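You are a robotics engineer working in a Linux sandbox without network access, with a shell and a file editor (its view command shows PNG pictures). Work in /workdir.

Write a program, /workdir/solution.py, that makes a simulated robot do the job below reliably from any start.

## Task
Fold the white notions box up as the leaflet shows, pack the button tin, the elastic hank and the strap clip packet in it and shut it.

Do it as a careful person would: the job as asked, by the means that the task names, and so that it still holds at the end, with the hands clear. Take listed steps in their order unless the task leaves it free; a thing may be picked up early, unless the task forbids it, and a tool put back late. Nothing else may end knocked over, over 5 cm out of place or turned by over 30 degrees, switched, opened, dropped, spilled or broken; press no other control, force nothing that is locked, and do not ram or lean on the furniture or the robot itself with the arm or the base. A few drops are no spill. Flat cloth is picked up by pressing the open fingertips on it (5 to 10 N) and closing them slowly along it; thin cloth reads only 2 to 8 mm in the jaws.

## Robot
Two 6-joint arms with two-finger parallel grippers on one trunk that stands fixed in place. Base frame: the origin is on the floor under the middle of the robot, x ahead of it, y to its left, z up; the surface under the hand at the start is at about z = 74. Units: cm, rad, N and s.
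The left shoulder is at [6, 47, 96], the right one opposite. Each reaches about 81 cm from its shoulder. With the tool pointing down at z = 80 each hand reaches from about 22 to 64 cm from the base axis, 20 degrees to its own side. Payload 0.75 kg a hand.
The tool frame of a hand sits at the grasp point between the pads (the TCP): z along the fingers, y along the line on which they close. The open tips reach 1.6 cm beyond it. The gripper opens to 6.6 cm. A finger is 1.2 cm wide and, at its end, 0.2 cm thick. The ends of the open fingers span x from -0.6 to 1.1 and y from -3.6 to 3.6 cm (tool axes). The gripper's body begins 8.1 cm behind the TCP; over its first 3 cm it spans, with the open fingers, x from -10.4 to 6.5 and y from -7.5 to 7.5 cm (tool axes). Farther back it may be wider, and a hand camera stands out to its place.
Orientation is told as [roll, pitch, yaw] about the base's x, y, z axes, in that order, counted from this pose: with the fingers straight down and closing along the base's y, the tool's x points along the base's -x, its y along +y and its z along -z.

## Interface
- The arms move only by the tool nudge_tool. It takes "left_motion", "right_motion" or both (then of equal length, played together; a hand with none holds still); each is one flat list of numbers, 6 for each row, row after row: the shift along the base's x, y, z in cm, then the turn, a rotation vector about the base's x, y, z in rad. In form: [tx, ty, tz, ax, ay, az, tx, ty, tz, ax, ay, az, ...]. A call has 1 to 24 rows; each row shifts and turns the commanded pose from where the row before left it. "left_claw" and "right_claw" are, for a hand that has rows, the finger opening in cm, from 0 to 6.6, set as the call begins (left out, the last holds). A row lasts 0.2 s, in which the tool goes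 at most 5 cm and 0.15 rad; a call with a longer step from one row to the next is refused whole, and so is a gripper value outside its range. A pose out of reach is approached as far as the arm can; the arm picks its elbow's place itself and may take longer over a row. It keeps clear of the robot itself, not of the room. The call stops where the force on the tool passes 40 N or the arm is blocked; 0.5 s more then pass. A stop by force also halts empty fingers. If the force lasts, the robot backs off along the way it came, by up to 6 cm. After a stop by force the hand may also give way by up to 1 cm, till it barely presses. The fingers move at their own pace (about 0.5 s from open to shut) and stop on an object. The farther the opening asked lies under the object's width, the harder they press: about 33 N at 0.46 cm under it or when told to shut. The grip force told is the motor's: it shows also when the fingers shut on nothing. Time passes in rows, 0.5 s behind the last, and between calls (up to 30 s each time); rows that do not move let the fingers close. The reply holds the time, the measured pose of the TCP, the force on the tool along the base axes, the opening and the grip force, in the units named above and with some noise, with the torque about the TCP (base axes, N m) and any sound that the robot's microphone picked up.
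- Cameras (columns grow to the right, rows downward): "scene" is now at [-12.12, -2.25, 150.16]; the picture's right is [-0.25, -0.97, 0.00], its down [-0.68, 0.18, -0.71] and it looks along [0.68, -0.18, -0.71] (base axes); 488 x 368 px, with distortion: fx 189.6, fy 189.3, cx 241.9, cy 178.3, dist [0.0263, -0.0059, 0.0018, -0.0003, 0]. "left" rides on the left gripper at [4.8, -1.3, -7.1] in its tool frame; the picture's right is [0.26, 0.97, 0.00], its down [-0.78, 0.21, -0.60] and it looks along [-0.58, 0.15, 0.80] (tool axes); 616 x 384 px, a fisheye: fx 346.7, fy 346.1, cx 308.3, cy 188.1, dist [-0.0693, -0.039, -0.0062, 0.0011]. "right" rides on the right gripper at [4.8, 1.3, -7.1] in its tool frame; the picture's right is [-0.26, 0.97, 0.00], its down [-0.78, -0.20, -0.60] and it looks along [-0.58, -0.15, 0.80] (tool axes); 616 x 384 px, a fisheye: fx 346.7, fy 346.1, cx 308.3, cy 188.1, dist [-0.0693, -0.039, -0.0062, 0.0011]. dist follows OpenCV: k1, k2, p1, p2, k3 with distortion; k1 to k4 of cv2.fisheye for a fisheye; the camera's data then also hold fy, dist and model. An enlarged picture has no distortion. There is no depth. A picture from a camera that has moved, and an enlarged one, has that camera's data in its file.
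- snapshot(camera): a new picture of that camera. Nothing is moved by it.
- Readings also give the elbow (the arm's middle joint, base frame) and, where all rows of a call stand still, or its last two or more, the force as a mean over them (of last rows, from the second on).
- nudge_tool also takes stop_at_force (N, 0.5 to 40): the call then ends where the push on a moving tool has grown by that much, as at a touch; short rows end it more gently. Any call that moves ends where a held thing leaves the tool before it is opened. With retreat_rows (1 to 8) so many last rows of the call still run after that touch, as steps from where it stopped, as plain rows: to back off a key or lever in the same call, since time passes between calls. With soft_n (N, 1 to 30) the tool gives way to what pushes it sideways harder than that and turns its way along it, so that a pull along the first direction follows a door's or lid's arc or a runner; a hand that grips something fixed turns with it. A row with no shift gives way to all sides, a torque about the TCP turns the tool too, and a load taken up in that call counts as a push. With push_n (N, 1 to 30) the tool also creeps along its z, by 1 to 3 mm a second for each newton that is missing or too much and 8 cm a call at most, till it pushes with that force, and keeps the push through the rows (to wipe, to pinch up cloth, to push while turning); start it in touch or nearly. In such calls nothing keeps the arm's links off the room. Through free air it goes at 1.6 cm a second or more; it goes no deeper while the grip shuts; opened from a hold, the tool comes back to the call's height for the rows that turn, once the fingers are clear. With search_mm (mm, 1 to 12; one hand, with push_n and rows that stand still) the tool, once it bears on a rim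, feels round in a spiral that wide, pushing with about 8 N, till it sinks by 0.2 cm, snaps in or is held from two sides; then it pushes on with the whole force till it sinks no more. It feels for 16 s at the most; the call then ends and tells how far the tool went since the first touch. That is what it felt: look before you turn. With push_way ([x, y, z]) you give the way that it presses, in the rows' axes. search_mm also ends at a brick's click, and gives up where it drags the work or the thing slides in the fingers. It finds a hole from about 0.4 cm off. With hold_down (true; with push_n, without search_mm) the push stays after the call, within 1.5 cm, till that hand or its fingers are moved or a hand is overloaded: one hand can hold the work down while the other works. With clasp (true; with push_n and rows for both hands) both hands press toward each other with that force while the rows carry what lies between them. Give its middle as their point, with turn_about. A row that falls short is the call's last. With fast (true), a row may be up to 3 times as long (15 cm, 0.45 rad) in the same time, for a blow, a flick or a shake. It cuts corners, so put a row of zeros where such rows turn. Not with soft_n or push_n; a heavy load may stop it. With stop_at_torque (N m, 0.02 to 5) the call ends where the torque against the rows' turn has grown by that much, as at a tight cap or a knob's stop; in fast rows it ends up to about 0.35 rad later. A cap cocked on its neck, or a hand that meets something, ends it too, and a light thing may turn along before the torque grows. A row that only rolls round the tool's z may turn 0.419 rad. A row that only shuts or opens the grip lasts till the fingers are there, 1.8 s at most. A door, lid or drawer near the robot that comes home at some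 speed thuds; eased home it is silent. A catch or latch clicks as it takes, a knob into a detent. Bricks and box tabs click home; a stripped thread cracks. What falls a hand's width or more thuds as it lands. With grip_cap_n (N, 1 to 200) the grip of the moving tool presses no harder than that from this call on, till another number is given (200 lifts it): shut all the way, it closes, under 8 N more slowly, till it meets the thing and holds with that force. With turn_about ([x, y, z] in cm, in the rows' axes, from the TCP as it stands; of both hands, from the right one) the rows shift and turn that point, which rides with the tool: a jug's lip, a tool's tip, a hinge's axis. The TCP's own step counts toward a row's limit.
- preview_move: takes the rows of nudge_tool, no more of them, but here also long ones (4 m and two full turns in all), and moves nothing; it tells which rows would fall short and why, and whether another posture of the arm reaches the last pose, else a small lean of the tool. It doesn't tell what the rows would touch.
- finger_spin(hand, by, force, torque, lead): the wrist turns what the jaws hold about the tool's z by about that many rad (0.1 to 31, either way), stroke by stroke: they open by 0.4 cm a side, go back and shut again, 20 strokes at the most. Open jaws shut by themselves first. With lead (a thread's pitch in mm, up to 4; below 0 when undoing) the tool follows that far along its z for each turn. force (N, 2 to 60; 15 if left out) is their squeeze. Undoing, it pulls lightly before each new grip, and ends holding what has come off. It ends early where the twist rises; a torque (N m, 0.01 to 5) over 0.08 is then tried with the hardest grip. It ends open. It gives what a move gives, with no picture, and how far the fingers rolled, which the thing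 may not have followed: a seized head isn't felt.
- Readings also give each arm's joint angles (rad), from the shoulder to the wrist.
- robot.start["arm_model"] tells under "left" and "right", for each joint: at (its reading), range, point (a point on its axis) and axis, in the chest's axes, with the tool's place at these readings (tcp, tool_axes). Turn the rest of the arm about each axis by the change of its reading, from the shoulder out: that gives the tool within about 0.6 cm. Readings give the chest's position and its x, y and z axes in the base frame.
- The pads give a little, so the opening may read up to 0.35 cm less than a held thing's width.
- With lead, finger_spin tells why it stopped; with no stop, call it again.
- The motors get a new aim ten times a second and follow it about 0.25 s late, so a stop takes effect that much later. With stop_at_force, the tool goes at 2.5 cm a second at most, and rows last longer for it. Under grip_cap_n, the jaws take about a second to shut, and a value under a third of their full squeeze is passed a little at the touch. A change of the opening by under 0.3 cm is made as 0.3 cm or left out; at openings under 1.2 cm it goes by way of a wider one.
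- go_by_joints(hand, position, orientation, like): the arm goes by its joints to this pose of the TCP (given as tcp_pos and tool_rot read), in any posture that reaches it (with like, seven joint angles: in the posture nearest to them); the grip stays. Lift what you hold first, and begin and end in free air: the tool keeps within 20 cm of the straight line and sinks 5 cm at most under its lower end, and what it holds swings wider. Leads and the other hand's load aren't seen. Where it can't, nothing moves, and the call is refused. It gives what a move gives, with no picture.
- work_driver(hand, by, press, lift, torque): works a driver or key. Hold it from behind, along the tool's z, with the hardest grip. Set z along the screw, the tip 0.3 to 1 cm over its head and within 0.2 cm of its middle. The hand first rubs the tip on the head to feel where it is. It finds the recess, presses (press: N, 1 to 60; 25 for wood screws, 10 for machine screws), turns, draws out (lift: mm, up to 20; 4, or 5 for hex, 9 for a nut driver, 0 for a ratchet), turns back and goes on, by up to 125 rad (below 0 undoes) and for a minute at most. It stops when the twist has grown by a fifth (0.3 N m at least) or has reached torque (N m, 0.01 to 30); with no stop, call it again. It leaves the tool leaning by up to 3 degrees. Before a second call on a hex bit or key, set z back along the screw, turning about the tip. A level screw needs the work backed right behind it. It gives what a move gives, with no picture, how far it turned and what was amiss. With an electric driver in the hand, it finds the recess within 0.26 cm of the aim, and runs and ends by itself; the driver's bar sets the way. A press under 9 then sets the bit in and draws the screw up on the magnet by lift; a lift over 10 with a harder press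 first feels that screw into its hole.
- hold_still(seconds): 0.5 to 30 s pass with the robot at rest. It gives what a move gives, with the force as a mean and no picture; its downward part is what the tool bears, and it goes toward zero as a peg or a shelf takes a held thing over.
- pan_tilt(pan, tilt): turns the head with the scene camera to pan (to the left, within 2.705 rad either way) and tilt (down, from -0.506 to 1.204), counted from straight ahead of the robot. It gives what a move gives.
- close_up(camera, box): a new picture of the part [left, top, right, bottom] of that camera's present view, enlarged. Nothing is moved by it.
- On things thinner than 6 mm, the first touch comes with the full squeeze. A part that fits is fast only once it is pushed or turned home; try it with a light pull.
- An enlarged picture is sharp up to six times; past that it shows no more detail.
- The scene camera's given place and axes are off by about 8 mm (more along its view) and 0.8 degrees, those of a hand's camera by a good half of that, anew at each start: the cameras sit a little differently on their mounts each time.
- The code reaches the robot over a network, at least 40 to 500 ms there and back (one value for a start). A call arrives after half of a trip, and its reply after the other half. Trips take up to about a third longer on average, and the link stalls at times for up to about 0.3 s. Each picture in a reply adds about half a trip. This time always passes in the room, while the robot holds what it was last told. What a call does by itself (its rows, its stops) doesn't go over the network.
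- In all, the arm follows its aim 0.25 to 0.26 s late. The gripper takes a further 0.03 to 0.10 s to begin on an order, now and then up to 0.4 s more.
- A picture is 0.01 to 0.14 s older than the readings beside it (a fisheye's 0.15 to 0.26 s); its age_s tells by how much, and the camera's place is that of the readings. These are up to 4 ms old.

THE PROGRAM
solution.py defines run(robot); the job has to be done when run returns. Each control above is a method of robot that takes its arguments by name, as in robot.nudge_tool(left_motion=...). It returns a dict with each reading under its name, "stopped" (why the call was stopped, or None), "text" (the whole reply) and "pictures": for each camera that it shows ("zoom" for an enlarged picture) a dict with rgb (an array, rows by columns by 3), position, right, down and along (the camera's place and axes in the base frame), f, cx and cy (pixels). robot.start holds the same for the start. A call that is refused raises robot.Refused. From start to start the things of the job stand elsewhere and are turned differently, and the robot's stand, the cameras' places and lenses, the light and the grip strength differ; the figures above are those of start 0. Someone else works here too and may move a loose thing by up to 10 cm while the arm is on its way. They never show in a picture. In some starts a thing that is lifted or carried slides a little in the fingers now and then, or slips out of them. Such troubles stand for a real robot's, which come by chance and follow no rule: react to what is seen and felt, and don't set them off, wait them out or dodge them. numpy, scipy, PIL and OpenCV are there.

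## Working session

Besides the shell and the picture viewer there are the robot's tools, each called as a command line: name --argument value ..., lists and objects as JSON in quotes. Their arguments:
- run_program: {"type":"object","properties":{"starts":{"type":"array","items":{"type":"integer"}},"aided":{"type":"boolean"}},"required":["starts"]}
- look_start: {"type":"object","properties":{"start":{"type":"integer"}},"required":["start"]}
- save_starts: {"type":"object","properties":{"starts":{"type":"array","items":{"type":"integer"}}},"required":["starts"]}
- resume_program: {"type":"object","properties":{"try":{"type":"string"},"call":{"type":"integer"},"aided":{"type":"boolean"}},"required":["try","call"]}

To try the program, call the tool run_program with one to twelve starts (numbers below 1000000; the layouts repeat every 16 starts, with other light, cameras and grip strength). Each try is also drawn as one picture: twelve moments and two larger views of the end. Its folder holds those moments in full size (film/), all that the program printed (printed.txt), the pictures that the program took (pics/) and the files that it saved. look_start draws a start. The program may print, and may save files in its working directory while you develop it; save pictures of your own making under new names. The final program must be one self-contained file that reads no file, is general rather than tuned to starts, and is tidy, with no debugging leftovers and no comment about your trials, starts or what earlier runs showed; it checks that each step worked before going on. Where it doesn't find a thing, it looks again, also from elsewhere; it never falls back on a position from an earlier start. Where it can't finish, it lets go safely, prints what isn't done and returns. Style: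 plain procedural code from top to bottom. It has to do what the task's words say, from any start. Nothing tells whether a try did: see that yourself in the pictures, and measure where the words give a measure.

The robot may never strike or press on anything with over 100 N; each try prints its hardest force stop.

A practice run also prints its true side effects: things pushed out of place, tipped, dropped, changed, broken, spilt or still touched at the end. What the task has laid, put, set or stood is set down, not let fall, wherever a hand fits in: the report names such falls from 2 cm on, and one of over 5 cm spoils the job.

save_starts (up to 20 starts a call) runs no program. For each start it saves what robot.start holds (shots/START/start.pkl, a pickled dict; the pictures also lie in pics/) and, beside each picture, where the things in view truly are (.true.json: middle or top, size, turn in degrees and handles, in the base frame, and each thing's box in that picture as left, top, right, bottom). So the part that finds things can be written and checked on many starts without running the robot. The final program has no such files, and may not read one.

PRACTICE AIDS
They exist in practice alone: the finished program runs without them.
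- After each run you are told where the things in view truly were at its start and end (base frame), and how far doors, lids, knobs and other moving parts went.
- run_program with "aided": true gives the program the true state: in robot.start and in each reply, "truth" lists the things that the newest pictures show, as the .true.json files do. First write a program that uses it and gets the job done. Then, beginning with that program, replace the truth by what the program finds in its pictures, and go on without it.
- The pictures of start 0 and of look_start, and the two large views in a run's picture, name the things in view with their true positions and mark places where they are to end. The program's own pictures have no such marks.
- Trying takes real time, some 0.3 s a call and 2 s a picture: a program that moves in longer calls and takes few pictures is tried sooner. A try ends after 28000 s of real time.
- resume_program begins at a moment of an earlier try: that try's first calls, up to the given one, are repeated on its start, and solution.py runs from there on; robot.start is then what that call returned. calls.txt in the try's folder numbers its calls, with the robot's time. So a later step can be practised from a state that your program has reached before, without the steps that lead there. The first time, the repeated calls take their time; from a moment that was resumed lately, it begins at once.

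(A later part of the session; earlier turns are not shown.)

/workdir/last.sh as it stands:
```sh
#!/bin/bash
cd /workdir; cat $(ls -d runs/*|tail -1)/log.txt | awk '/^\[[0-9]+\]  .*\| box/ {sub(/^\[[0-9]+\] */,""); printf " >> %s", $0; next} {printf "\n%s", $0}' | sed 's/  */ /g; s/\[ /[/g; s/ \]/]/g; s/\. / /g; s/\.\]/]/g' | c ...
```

resume_program --try "094_start28" --call 130 --aided true

```text
start 28: the program ran to its end; ended at 393 s after 48 calls; force stops 0; side effects: notions box is still touched; picture: runs/096_start28/film.png
truly, at the start (base frame, cm): white notions box middle [39.8, 9.6, 74.1], turned 171.0 degrees; button tin middle [27.3, 34.1, 75.0], turned -101.0 degrees; white notions box inside top [39.8, 9.4, 74.3], turned 171.0 degrees; elastic hank middle [42.6, 35.7, 74.9], turned -93.0 degrees; strap clip packet middle [36.2, -35.6, 75.0], turned -98.0 degrees; white notions box inner wall middle [42.2, 25.2, 74.1], turned to 0.0 degrees (shut 90.0, open 0.0); white notions box wall top middle [41.8, 22.7, 74.1], turned to -0.0 degrees (shut 90.0, open 0.0); white notions box front wall middle [41.5, 20.3, 74.1], turned to -0.0 degrees (shut 90.0, open 0.0); white notions box right front ear middle [31.3, 22.0, 74.1], turned to -0.0 degrees (shut 90.0, open 0.0); white notions box left front ear middle [51.7, 18.9, 74.1], turned to -0.0 degrees (shut 90.0, open 0.0); white notions box right lid wing middle [27.4, -10.2, 74.1], turned to 0.0 degrees (shut 90.0, open 0.0); white notions box right back ear middle [28.0, 0.5, 74.1], turned to 0.0 degrees (shut 90.0, open 0.0); white notions box lid middle [36.7, -11.3, 74.1], turned to 0.0 degrees (shut 90.0, open 0.0); white notions box back wall middle [38.2, -1.1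, 74.1], turned to -0.0 degrees (shut 90.0, open 0.0); blue sample shorts middle [60.0, 54.3, 77.1], its own corners (two of the hem, then the upper outer ends) [[55.8, 50.3, 74.1], [68.5, 53.1, 74.2], [65.0, 58.0, 74.1], [51.4, 59.0, 74.1]], the middle of its top edge [60.3, 65.1, 74.4], 23% lying open; white notions box lid flap middle [35.2, -21.0, 74.1], turned to 0.0 degrees (shut 90.0, open 0.0)
truly, at the end (base frame, cm): white notions box middle [38.8, 4.3, 74.1], turned 178.0 degrees; button tin middle [27.3, 34.1, 75.0], turned -101.0 degrees; white notions box inside top [38.8, 4.1, 74.3], turned 178.0 degrees; elastic hank middle [42.6, 35.7, 74.9], turned -93.0 degrees; strap clip packet middle [36.2, -35.6, 75.0], turned -98.0 degrees; white notions box front wall middle [39.2, 15.1, 74.1], turned to 0.0 degrees (shut 90.0, open 0.0); white notions box left front ear middle [44.9, 12.4, 76.7], turned to 89.4 degrees (shut 90.0, open 0.0); white notions box left back ear middle [44.6, -4.2, 76.7], turned to 90.2 degrees (shut 90.0, open 0.0); white notions box wall top middle [39.2, 17.6, 74.2], turned to 0.3 degrees (shut 90.0, open 0.0); white notions box back wall middle [38.4, -6.5, 74.2], turned to 0.2 degrees (shut 90.0, open 0.0); white notions box right side middle [30.7, 4.6, 76.3], turned to 91.8 degrees (shut 90.0, open 0.0); white notions box left side middle [47.3, 4.0, 76.3], turned to 79.9 degrees (shut 90.0, open 0.0); white notions box inner wall middle [39.3, 20.0, 74.2], turned to -0.0 degrees (shut 90.0, open 0.0); white notions box right front ear middle [29.7, 15.3, 76.3], turned to -30.5 degrees (shut 90.0, open 0.0); white notions box lid middle [38.0, -16.8, 74.2], turned to -0.2 degrees (shut 90.0, open 0.0); white notions box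 right back ear middle [29.1, -5.8, 76.3], turned to -30.5 degrees (shut 90.0, open 0.0)
truly, parts that move: white notions box inner wall turns from 90 (shut) to 0 (open) degrees: 0 at the start, 0 to 0 on the way, -0 at the end; white notions box wall top turns from 90 (shut) to 0 (open) degrees: -0 at the start, -0 to 0.3 on the way, 0.3 at the end; white notions box front wall turns from 90 (shut) to 0 (open) degrees: -0 at the start, -0 to -0 on the way, 0 at the end; white notions box right front ear turns from 90 (shut) to 0 (open) degrees: -0 at the start, -30.6 to -0 on the way, -30.5 at the end; white notions box left front ear turns from 90 (shut) to 0 (open) degrees: -0 at the start, -12.2 to 149.9 on the way, 89.4 at the end; white notions box right lid wing turns from 90 (shut) to 0 (open) degrees: 0 at the start, 0 to 0 on the way, 0 at the end; white notions box right back ear turns from 90 (shut) to 0 (open) degrees: 0 at the start, -30.6 to 0 on the way, -30.5 at the end; white notions box lid turns from 90 (shut) to 0 (open) degrees: 0 at the start, -0.3 to 0 on the way, -0.2 at the end
```

```bash
cd /workdir; ./last.sh 170
```

```text
[134] fit left share 0.95 n 251 sur 1.2 place [38.69 3.78] -2.8 FS=87 FFE=-11 FBE=-13 >> true FS=87 FFE=-12 FBE=-12 | box [38.8, 4.2] -2 
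[137] in left tip [8.86 11.88 1.89] off [-0.11 -0.04 0.03] F [2 -2 3] w 3.0
[138] 121 g 0.3 left tip [5.29 6.32 2.01] off [0.02 0.2 -0.04] F [-8 9 2] w 1.25
[138] right tip [0.19 -4.33 0.23] off [0.15 -0.03 -0.05] F [-1 -2 22] w 0.0 >> FS=84 FFE=118 FBE=-12 | box [38.8, 4.2] -2 
[140] 135 g 0.2 left tip [5.81 5.63 1.95] off [-0.08 0.16 -0.06] F [-7 7 4] w 1.25
[140] right tip [0.19 -4.33 0.23] off [0.15 -0.03 -0.05] F [-1 -1 22] w 0.0 >> FS=84 FFE=133 FBE=-12 | box [38.8, 4.2] -2 
[142] 149 g 1.1 left tip [6.56 5.05 1.9] off [-0.09 0.07 -0.08] F [-9 9 2] w 1.25
[142] right tip [0.19 -4.33 0.23] off [0.15 -0.03 -0.05] F [-1 -2 21] w 0.0 >> FS=84 FFE=148 FBE=-12 | box [38.8, 4.2] -2 
[150] fit left share 0.97 n 115 sur 0.6 place [38.74 3.66] -2.7 FS=81 FFE=91 FBE=-13 >> true FS=82 FFE=90 FBE=-12 | box [38.8, 4.2] -2 
[162] fit right share 0.88 n 183 sur 0.6 place [38.76 3.7] -2.3 FS=81 FFE=91 FBE=-11 >> true FS=82 FFE=90 FBE=-12 | box [38.8, 4.2] -2 
[165] in right tip [9.04 -12.01 1.84] off [-0.09 -0.09 0.07] F [1 0 4] w 3.0
[166] 121 g 0.2 right tip [5.5 -6.26 2.35] off [0.01 -0.12 0.03] F [-10 -13 2] w 1.21
[166] left tip [-0.04 4.17 0.2] off [-0.05 0.21 -0.25] F [2 -3 27] w 0.0 >> FS=83 FFE=90 FBE=120 | box [38.8, 4.3] -2 
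[168] 135 g 0.3 right tip [6.03 -5.55 2.29] off [-0.06 -0.06 0.06] F [-11 -12 3] w 1.21
[168] left tip [-0.04 4.17 0.2] off [-0.05 0.21 -0.25] F [2 -3 27] w 0.0 >> FS=83 FFE=90 FBE=137 | box [38.8, 4.3] -2 
[170] 149 g 1.8 right tip [6.72 -4.98 2.19] off [-0.12 0.02 0.07] F [-12 -13 3] w 1.25
[170] left tip [-0.04 4.17 0.2] off [-0.05 0.21 -0.25] F [2 -3 27] w 0.0 >> FS=83 FFE=90 FBE=150 | box [38.8, 4.3] -2 
[178] fit right share 0.99 n 120 sur 1.0 place [38.67 3.77] -2.5 FS=79 FFE=91 FBE=91 >> true FS=80 FFE=89 FBE=90 | box [38.8, 4.3] -2 
```

```bash
cd /workdir && wc -l src/*.py && cat src/a_base.py src/b_model.py src/c_arm.py
```

```text
   71 src/a_base.py
  147 src/b_model.py
  275 src/c_arm.py
  368 src/d_vision.py
  124 src/e_start.py
  301 src/f_crease.py
   76 src/g_ears.py
   91 src/h_front.py
  247 src/i_items.py
  154 src/j_lid.py
   50 src/k_run.py
 1904 total
"""Fold the notions box, pack it and shut it.

Lengths are in cm, fold angles in degrees. In the box's own frame x points away from the robot,
y towards the double front wall and z up; the lid lies on the side of negative y.
"""
import re
from types import SimpleNamespace

import cv2
import numpy as np
from scipy.ndimage import map_coordinates
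from scipy.optimize import least_squares
from scipy.spatial import ConvexHull
from scipy.spatial.transform import Rotation

HANDS = ('left', 'right')
UP = np.array([0.0, 0.0, 1.0])
S = SimpleNamespace(clicks=0, holder=None, spot=None, white={})


class Trouble(Exception):
    """A step can't be finished."""


# ---------------------------------------------------------------- geometry

def unit(v):
    return np.asarray(v, float) / np.linalg.norm(v)


def turn(vector):
    return Rotation.from_rotvec(vector).as_matrix()


def turn_vector(matrix):
    return Rotation.from_matrix(matrix).as_rotvec()


def wrap(angle):
    return (angle + np.pi) % (2 * np.pi) - np.pi


def tool_axes(fingers, closing):
    """Tool axes for fingers that point one way and close, as nearly as they can, along another."""
    z = unit(fingers)
    y = unit(np.asarray(closing, float) - z * np.dot(closing, z))
    return np.column_stack([np.cross(y, z), y, z])


def inside(points, outline):
    """Which of the points lie in the polygon."""
    a = np.asarray(outline, float)
    b = np.roll(a, -1, axis=0)
    x, y = points[:, :1], points[:, 1:2]
    crosses = (a[:, 1] > y) != (b[:, 1] > y)
    at = a[:, 0] + (y - a[:, 1]) * (b[:, 0] - a[:, 0]) / (b[:, 1] - a[:, 1] + 1e-12)
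    return (crosses & (x < at)).sum(1) % 2 == 1


def mirror(points):
    return [(-x, y) for x, y in points[::-1]]


def both(half):
    return half + mirror(half)


def block(xs, ys, zs):
    return [(x, y, z) for x in xs for y in ys for z in zs]


# ---------------------------------------------------------------- the box

TABLE = 74.0
HALF = 0.15
SIDE = [(8.15, -8.35), (12.35, -8.35), (12.35, 8.35), (8.15, 8.35)]
FRONT_EAR = [(8.4, 8.32), (12.2, 8.32), (12.2, 11.78), (11.18, 13.8), (8.4, 13.8)]
BACK_EAR = [(8.4, -13.28), (11.2, -13.28), (12.18, -11.3), (12.18, -8.33), (8.4, -8.33)]
WING = [(7.7, -28.5), (11.15, -27.15), (11.15, -17.32), (10.52, -16.05), (9.83, -14.95), (9.07, -14.11),
        (8.35, -13.65), (7.7, -13.5)]
INNER_WALL = [(7.8, 13.63), (7.5, 17.6), (6.16, 17.6), (6.02, 17.9), (2.9, 17.9), (2.72, 17.6)]
SLOT = [(2.65, 8.15), (6.25, 8.15), (6.25, 7.72), (2.65, 7.72)]

# Each panel of the flat blank: the panel it hangs on, a point of its crease, the way it runs from there, its outline.
PANELS = {
    'floor': (None, (0, 0), (0, 0), both([(8.15, -8.68), (8.15, 8.65)])),
    'far side': ('floor', (8.15, 0), (1, 0), SIDE),
    'near side': ('floor', (-8.15, 0), (-1, 0), mirror(SIDE)),
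    'far front ear': ('far side', (10.3, 8.32), (0, 1), FRONT_EAR),
    'near front ear': ('near side', (-10.3, 8.32), (0, 1), mirror(FRONT_EAR)),
    'far back ear': ('far side', (10.3, -8.33), (0, -1), BACK_EAR),
    'near back ear': ('near side', (-10.3, -8.33), (0, -1), mirror(BACK_EAR)),
    'front wall': ('floor', (0, 8.65), (0, 1), both([(8.22, 8.65), (8.22, 12.95)])),
    'wall top': ('front wall', (0, 12.95), (0, 1), both([(7.8, 12.95), (7.8, 13.63)])),
    'inner wall': ('wall top', (0, 13.63), (0, 1), both(INNER_WALL)),
    'back wall': ('floor', (0, -8.68), (0, -1), both([(8.1, -12.98), (8.1, -8.68)])),
    'lid': ('back wall', (0, -12.98), (0, -1), both([(7.7, -29.28), (7.7, -12.98)])),
    'far wing': ('lid', (7.7, -21), (1, 0), WING),
    'near wing': ('lid', (-7.7, -21), (-1, 0), mirror(WING)),
    'flap': ('lid', (0, -29.28), (0, -1), both([(6.05, -32.6), (7.16, -29.28)])),
}
NAMES = list(PANELS)
PIVOT = np.array([[*PANELS[n][1], 0.0] for n in NAMES])
HINGE = np.array([[PANELS[n][2][1], -PANELS[n][2][0], 0.0] for n in NAMES])


def ancestors(name):
    return [] if name is None else [name] + ancestors(PANELS[name][0])


CARRIES = np.array([[hinge in ancestors(panel) for hinge in NAMES] for panel in NAMES])


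def cut_edges(step=0.35):
    """Points on both faces of the blank's cut edges: their panels, their places and the outward directions."""
    found = []
    loops = [(k, PANELS[n][3]) for k, n in enumerate(NAMES)] + [(0, SLOT), (0, mirror(SLOT))]
    for number, (k, outline) in enumerate(loops):
        for a, b in zip(np.array(outline), np.roll(outline, -1, axis=0)):
            length = np.linalg.norm(b - a)
            out = np.array([b[1] - a[1], a[0] - b[0]]) / length
            count = int(length / step + 0.3)
            for p in a + np.outer((np.arange(count) + 0.5) / max(count, 1), b - a):
                joined = any(inside((p + 0.08 * out)[None], PANELS[n][3])[0] for n in NAMES)
                if number >= len(NAMES) or not joined:
                    found += [[k, *p, level, *out, 0] for level in (-HALF, HALF)]
    found = np.array(found)
    return found[:, 0].astype(int), found[:, 1:4], found[:, 4:7]


EDGE_PANEL, EDGE_AT, EDGE_OUT = cut_edges()


def panel_frames(place, folds):
    """The rotations and offsets that carry the flat panels into the base frame (folds in rad)."""
    turns = turn(HINGE * folds[:, None])
    Rs, ts = [turn(UP * place[2])], [np.array([place[0], place[1], TABLE + HALF])]
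    for k in range(1, len(NAMES)):
        parent = NAMES.index(PANELS[NAMES[k]][0])
        Rs.append(Rs[parent] @ turns[k])
        ts.append(ts[parent] + Rs[parent] @ (PIVOT[k] - turns[k] @ PIVOT[k]))
    return np.array(Rs), np.array(ts)


def carried(frames, panels, points):
    return np.einsum('nij,nj->ni', frames[0][panels], points) + frames[1][panels]


def seen_edges(frames, eye):
    """Which edge points show a step from white card to the dark cut or the table, where, and along and across which ways."""
    Rs, ts = frames
    points = carried(frames, EDGE_PANEL, EDGE_AT)
    face = Rs[EDGE_PANEL, :, 2] * np.sign(EDGE_AT[:, 2:])
    out = np.einsum('nij,nj->ni', Rs[EDGE_PANEL], EDGE_OUT)
    sight = (eye - points) / np.linalg.norm(eye - points, axis=1)[:, None]
    own_face, cut = (face * sight).sum(1) > 0.12, (out * sight).sum(1) > 0.3
    hidden, backed = np.zeros((2, len(points)), bool)
    for k, name in enumerate(NAMES):
        a, e = (points - ts[k]) @ Rs[k], (eye - ts[k]) @ Rs[k]
        for level in (-HALF, HALF):
            t = (level - a[:, 2]) / (e[2] - a[:, 2])
            hit = (EDGE_PANEL != k) & inside(a + t[:, None] * (e - a), PANELS[name][3])
            hidden |= hit & (t > 1e-4) & (t < 1)
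            backed |= hit & (t < -1e-4) & (level * e[2] > 0)
    seen = ~hidden & np.where(cut, own_face | backed, own_face & ~backed)
    return seen, EDGE_AT * (1 - 0.25 * np.outer(cut, UP)), np.cross(out, face), np.where(cut[:, None], -face, out)


# ---------------------------------------------------------------- what is believed

# One vector holds the box's place, its folds, both arms' joint offsets and the head camera's error.
PLACE = slice(0, 3)
FOLDS = slice(3, 18)
OFFSET = {'left': slice(18, 24), 'right': slice(24, 30)}
HEAD = slice(30, 36)


def reset_belief():
    S.x = np.zeros(36)
    joints = np.radians([2.5, 0.6, 0.8, 5, 3, 4])
    S.cov = np.diag(np.r_[10, 10, 1, np.full(15, 0.004), joints, joints, 0.8, 0.8, 0.8, 0.015, 0.015, 0.015] ** 2)


def fold(name):
    return np.degrees(S.x[FOLDS][NAMES.index(name)])


def fold_doubt(name):
    return np.degrees(np.sqrt(np.diag(S.cov)[FOLDS][NAMES.index(name)]))


def expect(name, angle, doubt):
    """Forget what was seen of a fold and take it to be at about this angle."""
    k = FOLDS.start + NAMES.index(name)
    S.x[k] = np.radians(angle)
    S.cov[k, :] = S.cov[:, k] = 0
    S.cov[k, k] = np.radians(doubt) ** 2


def loosen(shift, folds=0.0):
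    """Allow for the box having slid, and its folds having changed, by about this much."""
    S.cov[PLACE, PLACE] += np.diag([shift, shift, shift / 10]) ** 2
    S.cov[FOLDS, FOLDS] += np.diag((np.abs(S.x[FOLDS]) > 0.1) * np.radians(folds)) ** 2


def box_axes():
    return turn(UP * S.x[2])


def at_box(point):
    """A point of the box's frame, whose z counts from the table, in the base frame."""
    return box_axes() @ np.asarray(point, float) + [S.x[0], S.x[1], TABLE]


def in_box(point):
    return (np.asarray(point, float) - [S.x[0], S.x[1], TABLE]) @ box_axes()


# ---------------------------------------------------------------- the arms

TIP = np.array([0.3, 0.0, 1.6])
FINGER = [(x, y, z) for z, xs, ys in ((1.6, (-0.2, 0.8), (0.0, 0.2)), (-3.7, (-2.05, 2.15), (0.45, 2.1)),
                                      (-5.4, (-2.75, 3.25), (0.6, 2.8)), (-8.0, (-2.15, 2.65), (0.6, 2.8)))
          for x in xs for y in ys]
HAND_BODY = [block((-2.3, 2.8), (-7.7, 7.7), (-11, -8)), block((-3, 3.5), (-3, 3), (-22, -8)),
             block((-10.5, 0), (-2.8, 2.8), (-15.5, -9.5)), block((2, 6.3), (-2.6, 2.6), (-9.5, -5.8))]
OPEN = 6.6
STIFFNESS = np.array([84.0, 275.0, 290.0, 47.0, 90.0, 10.0])


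def load_arm(hand):
    model = S.robot.start['arm_model'][hand]
    used = [k for k, axis in enumerate(model['axis']) if np.any(axis)]
    chest = np.array(S.robot.start['chest position'])
    return SimpleNamespace(
        used=used, at=np.array(model['at'])[used], range=np.array(model['range'])[used],
        axis=np.array([unit(model['axis'][k]) for k in used]), point=np.array(model['point'])[used] + chest,
        tcp=np.array(model['tcp']) + chest, axes=Rotation.from_matrix(np.array(model['tool_axes']).T).as_matrix(),
        aim=None, lead=None, push=None, bend=None, sent=None, moves=0, slack=np.zeros(6), mount=None)


def chain(hand, q):
    """The TCP, the tool axes, and the joints' axes and points at these joint angles."""
    arm = S.arm[hand]
    R, t, axes, points = np.eye(3), np.zeros(3), [], []
    for axis, point, T in zip(arm.axis, arm.point, turn(arm.axis * (q - arm.at)[:, None])):
        axes.append(R @ axis)
        points.append(R @ point + t)
        t, R = t + R @ (point - T @ point), R @ T
    return R @ arm.tcp + t, R @ arm.axes, np.array(axes), np.array(points)


def solve_joints(hand, pose, q):
    """Joint angles near q for a pose of the TCP, and by how much they miss it."""
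    low, high = S.arm[hand].range.T
    for _ in range(50):
        p, R, axes, points = chain(hand, q)
        miss = np.r_[pose[0] - p, 20 * turn_vector(pose[1] @ R.T)]
        if np.abs(miss).max() < 2e-3:
            break
        J = np.vstack([np.cross(axes, p - points).T, 20 * axes.T])
        step = np.linalg.solve(J.T @ J + 0.1 * np.eye(6), J.T @ miss)
        q = np.clip(q + step / max(1.0, np.abs(step).max() / 0.3), low + 0.02, high - 0.02)
    return q, np.abs(miss).max()


def posture(hand, pose):
    """Joint angles for a pose anywhere in reach, with the wrist not flipped; None if there are none."""
    for roll in (0.0, 2.0, -2.0):
        q, miss = solve_joints(hand, pose, np.array([0.7, 0.5, 1.2, 0.0, 1.2, roll]))
        if miss < 0.02 and abs(q[3]) < 2.0:
            return q
    return None


def ease(hand, poses):
    """The least margin, in rad, that the poses leave to a stretched arm, a straight wrist and the joints' ends."""
    low, high = S.arm[hand].range.T
    q, least = posture(hand, poses[0]), 0.5
    if q is None:
        return -1.0
    for pose in poses:
        q, miss = solve_joints(hand, pose, q)
        least = min(least, q[2] - 0.25, abs(q[4]) - 0.1, (q - low).min(), (high - q).min(), 0.5 - 10 * miss)
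    return least


def easiest(hand, choices, poses_for, enough=0.5):
    """The choice whose poses the arm takes most easily; the earlier choices are preferred."""
    return choices[int(np.argmax([min(enough, ease(hand, poses_for(c))) - 0.02 * k for k, c in enumerate(choices)]))]


def read_pose(hand):
    angles = Rotation.from_euler('xyz', S.reading[hand + '_tool_rot']).as_matrix()
    return np.array(S.reading[hand + '_tcp_pos'], float), angles @ np.diag([-1.0, 1.0, -1.0])


def read_joints(hand):
    """The motors' joint angles, worked out from the pose reading, which is the finer one."""
    return solve_joints(hand, read_pose(hand), np.array(S.reading[hand + '_joint angles'])[S.arm[hand].used])[0]


def offset(hand):
    return S.x[OFFSET[hand]] + S.arm[hand].slack


def pose_now(hand):
    """Where the TCP truly is."""
    return chain(hand, read_joints(hand) + offset(hand))[:2]


def pose_aimed(hand):
    """Where the TCP would be if nothing were in its way."""
    return chain(hand, S.arm[hand].aim + offset(hand))[:2]


def tip_now(hand, point=TIP):
    p, R = pose_now(hand)
    return p + R @ point


def opening(hand):
    return S.reading[hand + '_grip_width']


def note(reply):
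    if 'left_tcp_pos' in reply:
        S.reading = reply
    S.clicks += sum(line.count('click') for line in reply['text'].splitlines() if line.startswith('heard'))
    return reply


def give(hand, q):
    """How far the joints sag under the arm's weight, and how far friction lets them lag."""
    p, R, axes, points = chain(hand, q)
    elbow, grip = (np.cross(axes, centre - points)[:, 2] / 100 for centre in (points[2], p - 10 * R[:, 2]))
    sag = -np.array([0, 1.98, 0.99, 5.88, 3.07, 0]) * grip - [0, 1.32 * elbow[1], 0, 0, 0, 0]
    return np.radians(sag), np.radians([0.04, 0.13 + 1.4 * abs(grip[1]), 0.42, 0.2, 0.18, 0.22])


def bend_for(hand, q, force):
    """How far the joints have to be told beyond their angles for the fingertips to push with this force."""
    p, R, axes, points = chain(hand, q)
    return np.cross(axes, (p + R @ TIP - points) / 100) @ force / STIFFNESS


def command_for(hand, q):
    """The pose to ask for, so that the motors come to rest at these angles."""
    arm = S.arm[hand]
    return chain(hand, q + arm.bend + arm.lead - give(hand, q)[0])[:2]


def start_from_here(hand):
    """Take the arm's aim to be where it stands."""
    arm = S.arm[hand]
    arm.aim, arm.moves = read_joints(hand), 0
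    arm.lead, arm.push, arm.bend = np.zeros(6), np.zeros(3), np.zeros(6)
    arm.sent = command_for(hand, arm.aim)


def in_free_air(hand):
    """After a move on which the hand touched nothing, learn what the arm was truly told."""
    arm = S.arm[hand]
    q = read_joints(hand)
    gain = 1.0 if arm.moves == 0 else 0.5
    p, R = command_for(hand, q)
    arm.sent = arm.sent[0] + gain * (p - arm.sent[0]), turn(gain * turn_vector(R @ arm.sent[1].T)) @ arm.sent[1]
    arm.aim, arm.moves = q, arm.moves + 1


def row_to(hand, q, force):
    """The row that takes a hand on to true joint angles, leading each joint by its sag, friction and load.

    A hard press on the table takes the arm's weight off the joints, and with it some of their friction.
    """
    arm, aim = S.arm[hand], q - offset(hand)
    lag, bend = give(hand, aim)[1] * np.interp(-force[2], [10, 18], [1, 0.5]), bend_for(hand, aim, force)
    arm.lead = np.clip(arm.lead + 8 * (aim + bend - arm.aim - arm.bend), -lag, lag)
    arm.aim, arm.bend, arm.push = aim, bend, force
    p, R = command_for(hand, aim)
    step, swing = p - arm.sent[0], turn_vector(R @ arm.sent[1].T)
    over = max(1.0, np.linalg.norm(step) / 4.9, np.linalg.norm(swing) / 0.148)
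    arm.sent = arm.sent[0] + step / over, turn(swing / over) @ arm.sent[1]
    return [float(v) / over for v in (*step, *swing)]


def drive(paths, claws=None, pushes=None, loaded=False, **options):
    """Play paths of true joint angles, one set to a row. Returns why the motion was stopped, or None.

    A hand's push is given row by row, or as one force that is reached within three rows.
    Card that slides out between the fingers stops a call too; unless the hand is loaded, the motion then goes on.
    """
    count, steps = max(len(path) for path in paths.values()), {}
    for hand in HANDS:
        now, path = S.arm[hand].push, paths.get(hand, [S.arm[hand].aim + offset(hand)])
        forces = (pushes or {}).get(hand, now)
        if np.ndim(forces) < 2:
            forces = now + np.outer(np.arange(1, min(3, count) + 1) / min(3, count), forces - now)
        steps[hand] = [(path[min(k, len(path) - 1)], forces[min(k, len(forces) - 1)]) for k in range(count + 3)]
    first, end, hands = 0, count, list(paths)
    while first < end:
        call = {hand + '_claw': float(width) for hand, width in (claws or {}).items()}
        for hand in hands:
            call[hand + '_motion'] = [v for step in steps[hand][first:min(first + 24, end)] for v in row_to(hand, *step)]
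        stopped = note(S.robot.nudge_tool(**call, **options))['stopped']
        if not stopped:
            first += 24
            continue
        for hand in HANDS:
            start_from_here(hand)
        row = re.search(r'row (\d+).*left the tool', stopped)
        if loaded or not row:
            return stopped
        first, end, hands = first + max(1, int(row[1])), count + 3, HANDS
    return None


def line_path(hand, poses, pace):
    """Joint angles along straight lines through the poses, at this many cm to a row."""
    q = S.arm[hand].aim + offset(hand)
    p, R = chain(hand, q)[:2]
    path = []
    for p_next, R_next in poses:
        swing = turn_vector(R_next @ R.T)
        count = max(1, int(np.ceil(max(np.linalg.norm(p_next - p) / pace, np.linalg.norm(swing) / min(0.11, 0.1 * pace)))))
        for t in np.arange(1, count + 1) / count:
            q, miss = solve_joints(hand, (p + t * (p_next - p), turn(t * swing) @ R), q)
            if miss > 0.5:
                raise Trouble(f'the {hand} hand does not reach {np.round(p_next, 1)}')
            path.append(q)
        p, R = p_next, R_next
    return path


def glide(hand, poses, pace=1.0, claw=None, push=None, **options):
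    claws, pushes = (None if value is None else {hand: value} for value in (claw, push))
    return drive({hand: line_path(hand, poses, pace)}, claws, pushes, **options)


def follow(hand, steps, claw=None, **options):
    """Play poses, one to a row, each with the force that the fingertips are to push with there."""
    q, path = S.arm[hand].aim + offset(hand), []
    for pose, _ in steps:
        q, miss = solve_joints(hand, pose, q)
        if miss > 0.5:
            raise Trouble(f'the {hand} hand does not reach {np.round(pose[0], 1)}')
        path.append(q)
    forces = np.array([force for _, force in steps])
    return drive({hand: path}, None if claw is None else {hand: claw}, {hand: forces}, **options)


def shift(hand, by, pace=1.0, **options):
    p, R = pose_aimed(hand)
    return glide(hand, [(p + by, R)], pace, **options)


def settle(hand, pose, within=0.17, tries=3):
    """Correct the hand, which touches nothing, until it stands at the pose."""
    for _ in range(tries):
        p, R = pose_now(hand)
        if np.linalg.norm(pose[0] - p) < within and np.linalg.norm(turn_vector(pose[1] @ R.T)) < 0.02:
            return
        glide(hand, [pose], 1.5)
        in_free_air(hand)


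def joint_path(hand, pose):
    """Joint angles from here to a pose, with all joints turning evenly."""
    goal = posture(hand, pose)
    if goal is None:
        raise Trouble(f'the {hand} hand does not reach {np.round(pose[0], 1)}')
    start = S.arm[hand].aim + offset(hand)
    fine = [chain(hand, start + t * (goal - start))[:2] for t in np.linspace(0, 1, 11)]
    rate = max(max(np.linalg.norm(b[0] - a[0]) / 3.5, np.linalg.norm(turn_vector(b[1] @ a[1].T)) / 0.115)
               for a, b in zip(fine, fine[1:]))
    count = max(1, int(np.ceil(10 * rate)))
    return [start + (goal - start) * k / count for k in range(1, count + 1)]


def travel(poses, claws=None):
    """Swing one or both hands through free air."""
    stopped = drive({hand: joint_path(hand, pose) for hand, pose in poses.items()}, claws)
    for hand in poses:
        in_free_air(hand)
    return stopped


def box_pose(point, fingers, closing, on_hand=TIP):
    """The pose that puts a point of the hand at a point of the box, with directions in the box's frame."""
    R = box_axes() @ tool_axes(fingers, closing)
    return at_box(point) - R @ on_hand, R
```

```bash
cd /workdir && cat src/g_ears.py src/k_run.py; cat dev/e210.py; cat mk.sh
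```

```text
# ---------------------------------------------------------------- the ears

FORK = 0.9


def ear_pose(hand, name, angle, lead=0.0):
    """The pose with an ear, which stands at this angle, between the fingertips."""
    side, end = np.sign(PANELS[name][1])
    tip = on_panel(name, [9.9 * side, 12.0 * end, lead], {name: angle})
    turned = np.radians(min(5 + 0.8 * angle, 125))
    free_end = box_axes() @ [-side * np.sin(turned), end * np.cos(turned), 0]
    fingers = leaning(hand, tip, 9)[:, 2]
    return tip_pose(tip, tool_axes(fingers, np.cross(fingers, free_end)))


def turn_ear(hand, name, goal):
    """Take an ear loosely between the fingers and turn it inwards, low down, so that its wall doesn't give way."""
    start = fold(name)
    pose = ear_pose(hand, name, start)
    go(hand, raised(pose, 3.6), 3.0, 6.5)
    settle(hand, raised(pose, 3.6), 0.25)
    stopped = glide(hand, [pose], 1.0)
    stopped = stopped or glide(hand, [ear_pose(hand, name, angle, 0.2) for angle in np.linspace(start, goal, 24)], 2.0, FORK)
    if not stopped:
        note(S.robot.hold_still(seconds=12))
        peek(tag='held')
        glide(hand, [ear_pose(hand, name, angle) for angle in np.linspace(goal, KEPT * goal, 10)], 2.0, 1.8)
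    rise(hand, 6.5)


def look_at_ear(hand, name, *angles):
    across = box_axes() @ [*np.sign(PANELS[name][1]) * [-1, 1], 0]
    p, R = ear_pose(hand, name, angles[0])
    poses = [(p + aside * across + height * UP, R) for aside, height in ((2.5, 5), (4.5, 8), (-1, 11))]
    go(hand, poses[0], OPEN, 6.5)
    inspect(hand, poses, [{name: angle} for angle in angles])


def fold_ear(hand, name, least=81, goal=149):
    look_at_ear(hand, name, fold(name))
    for _ in range(5):
        start = fold(name)
        if start >= least:
            return
        keep_holding()
        turn_ear(hand, name, goal)
        expect(PANELS[name][0], 84, 5)
        look_at_ear(hand, name, 85, start, 60, 35, 105)
        if 60 < fold(name) < least:
            goal = min(165, goal + (least + 4 - fold(name)) / KEPT)
    raise Trouble(f'the {name} does not stay folded')


def fold_ears():
    for hand, holder, spot, end in (('left', 'right', (0, -4), 'front'), ('right', 'left', (0, 4), 'back')):
        hold_down(holder, spot)
        for side in ('near', 'far'):
            fold_ear(hand, f'{side} {end} ear')


def set_sides_upright():
    """Turning the ears lets the side walls sag outwards; push them back until the ears rest on the floor."""
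    hold_down('right', (0, -4))
    for job in (NEAR_SIDE, FAR_SIDE):
        approach(job)
        for goal in (97, 101):
            if fold(job.name) < 86:
                keep_holding()
                sweep(job, goal)
                look_at_crease(job, 89)
        if fold(job.name) < 80:
            raise Trouble(f'the {job.name} does not stand upright')


# ---------------------------------------------------------------- the job

STEPS = (('fold the side walls up', fold_sides), ('turn the ears in', fold_ears),
         ('set the side walls upright', set_sides_upright), ('fold and lock the front wall', fold_front),
         ('fold the wings and the flap', fold_wings_and_flap), ('pack the three things', pack_things),
         ('shut the lid', shut_lid))


def let_go():
    """Take all pressure off the box and get both hands clear of it."""
    S.holder = None
    for hand in HANDS:
        glide(hand, [pose_now(hand)] * 3, 1.0, push=0)
        glide(hand, [pose_now(hand)] * 3, 1.0, min(OPEN, opening(hand) + 1.0))
    park(*HANDS)


def work_at(step):
    """Do a step. Where it fails, let go, find the box anew, bring it back to its place and go on from what is seen."""
    for _ in range(2):
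        try:
            return step()
        except Trouble as trouble:
            print('Again:', trouble)
            let_go()
            loosen(0.5, 3.0)
            if find_box() and step is not shut_lid:
                slide_box()
    step()


def run(robot):
    S.robot = robot
    note(robot.start)
    reset_belief()
    S.arm = {hand: load_arm(hand) for hand in HANDS}
    for hand in HANDS:
        start_from_here(hand)
    left = list(STEPS)
    try:
        get_ready()
        slide_box()
        while left:
            work_at(left[0][1])
            left.pop(0)
    except (Trouble, robot.Refused) as trouble:
        print(f'Stopped, as {trouble}. Not done: {", ".join(name for name, _ in left)}.')
        let_go()


def run(robot):
    load_state(robot,'/workdir/runs/094_start28/fold_ears_130.pkl')
    D.only=['FS','FFE','FBE']
    for hand,holder,spot,name in (('left','right',(0,-4),'far front ear'),('right','left',(0,4),'far back ear')):
        hold_down(holder,spot)
        look_at_ear(hand,name,fold(name))
        start=fold(name); pose=ear_pose(hand,name,start)
        go(hand, raised(pose, 3.6), 3.0, 6.5); settle(hand, raised(pose, 3.6), 0.25)
        glide(hand,[pose],1.0); show(hand,'in')
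        A=np.linspace(start,149,24)
        for part in (A[:20],A[20:22],A[22:]):
            glide(hand,[ear_pose(hand,name,a,0.35) for a in part],2.0,1.25)
            show(hand,f'{part[-1]:.0f} g {S.reading[hand+"_grasp_force"]}'); show(holder); peek((np.sign(PANELS[name][1][0])*5,0,2),14); 
        take(hand); note(robot.hold_still(seconds=12))
        glide(hand, [ear_pose(hand, name, angle) for angle in np.linspace(149, 90, 10)], 2.0, 1.8); rise(hand,6.5)
        expect(PANELS[name][0], 84, 5); look_at_ear(hand, name, 85, start, 60, 35, 105)
#!/bin/bash
# mk.sh [python lines overriding RESUME/VERBOSE/UNTIL ...]
cd /workdir; (cat dev/full.py; echo "UNTIL='shut_lid'"; for l in "$@"; do echo "$l"; done) > tmp/exp.py; ./build.sh tmp/exp.py
```

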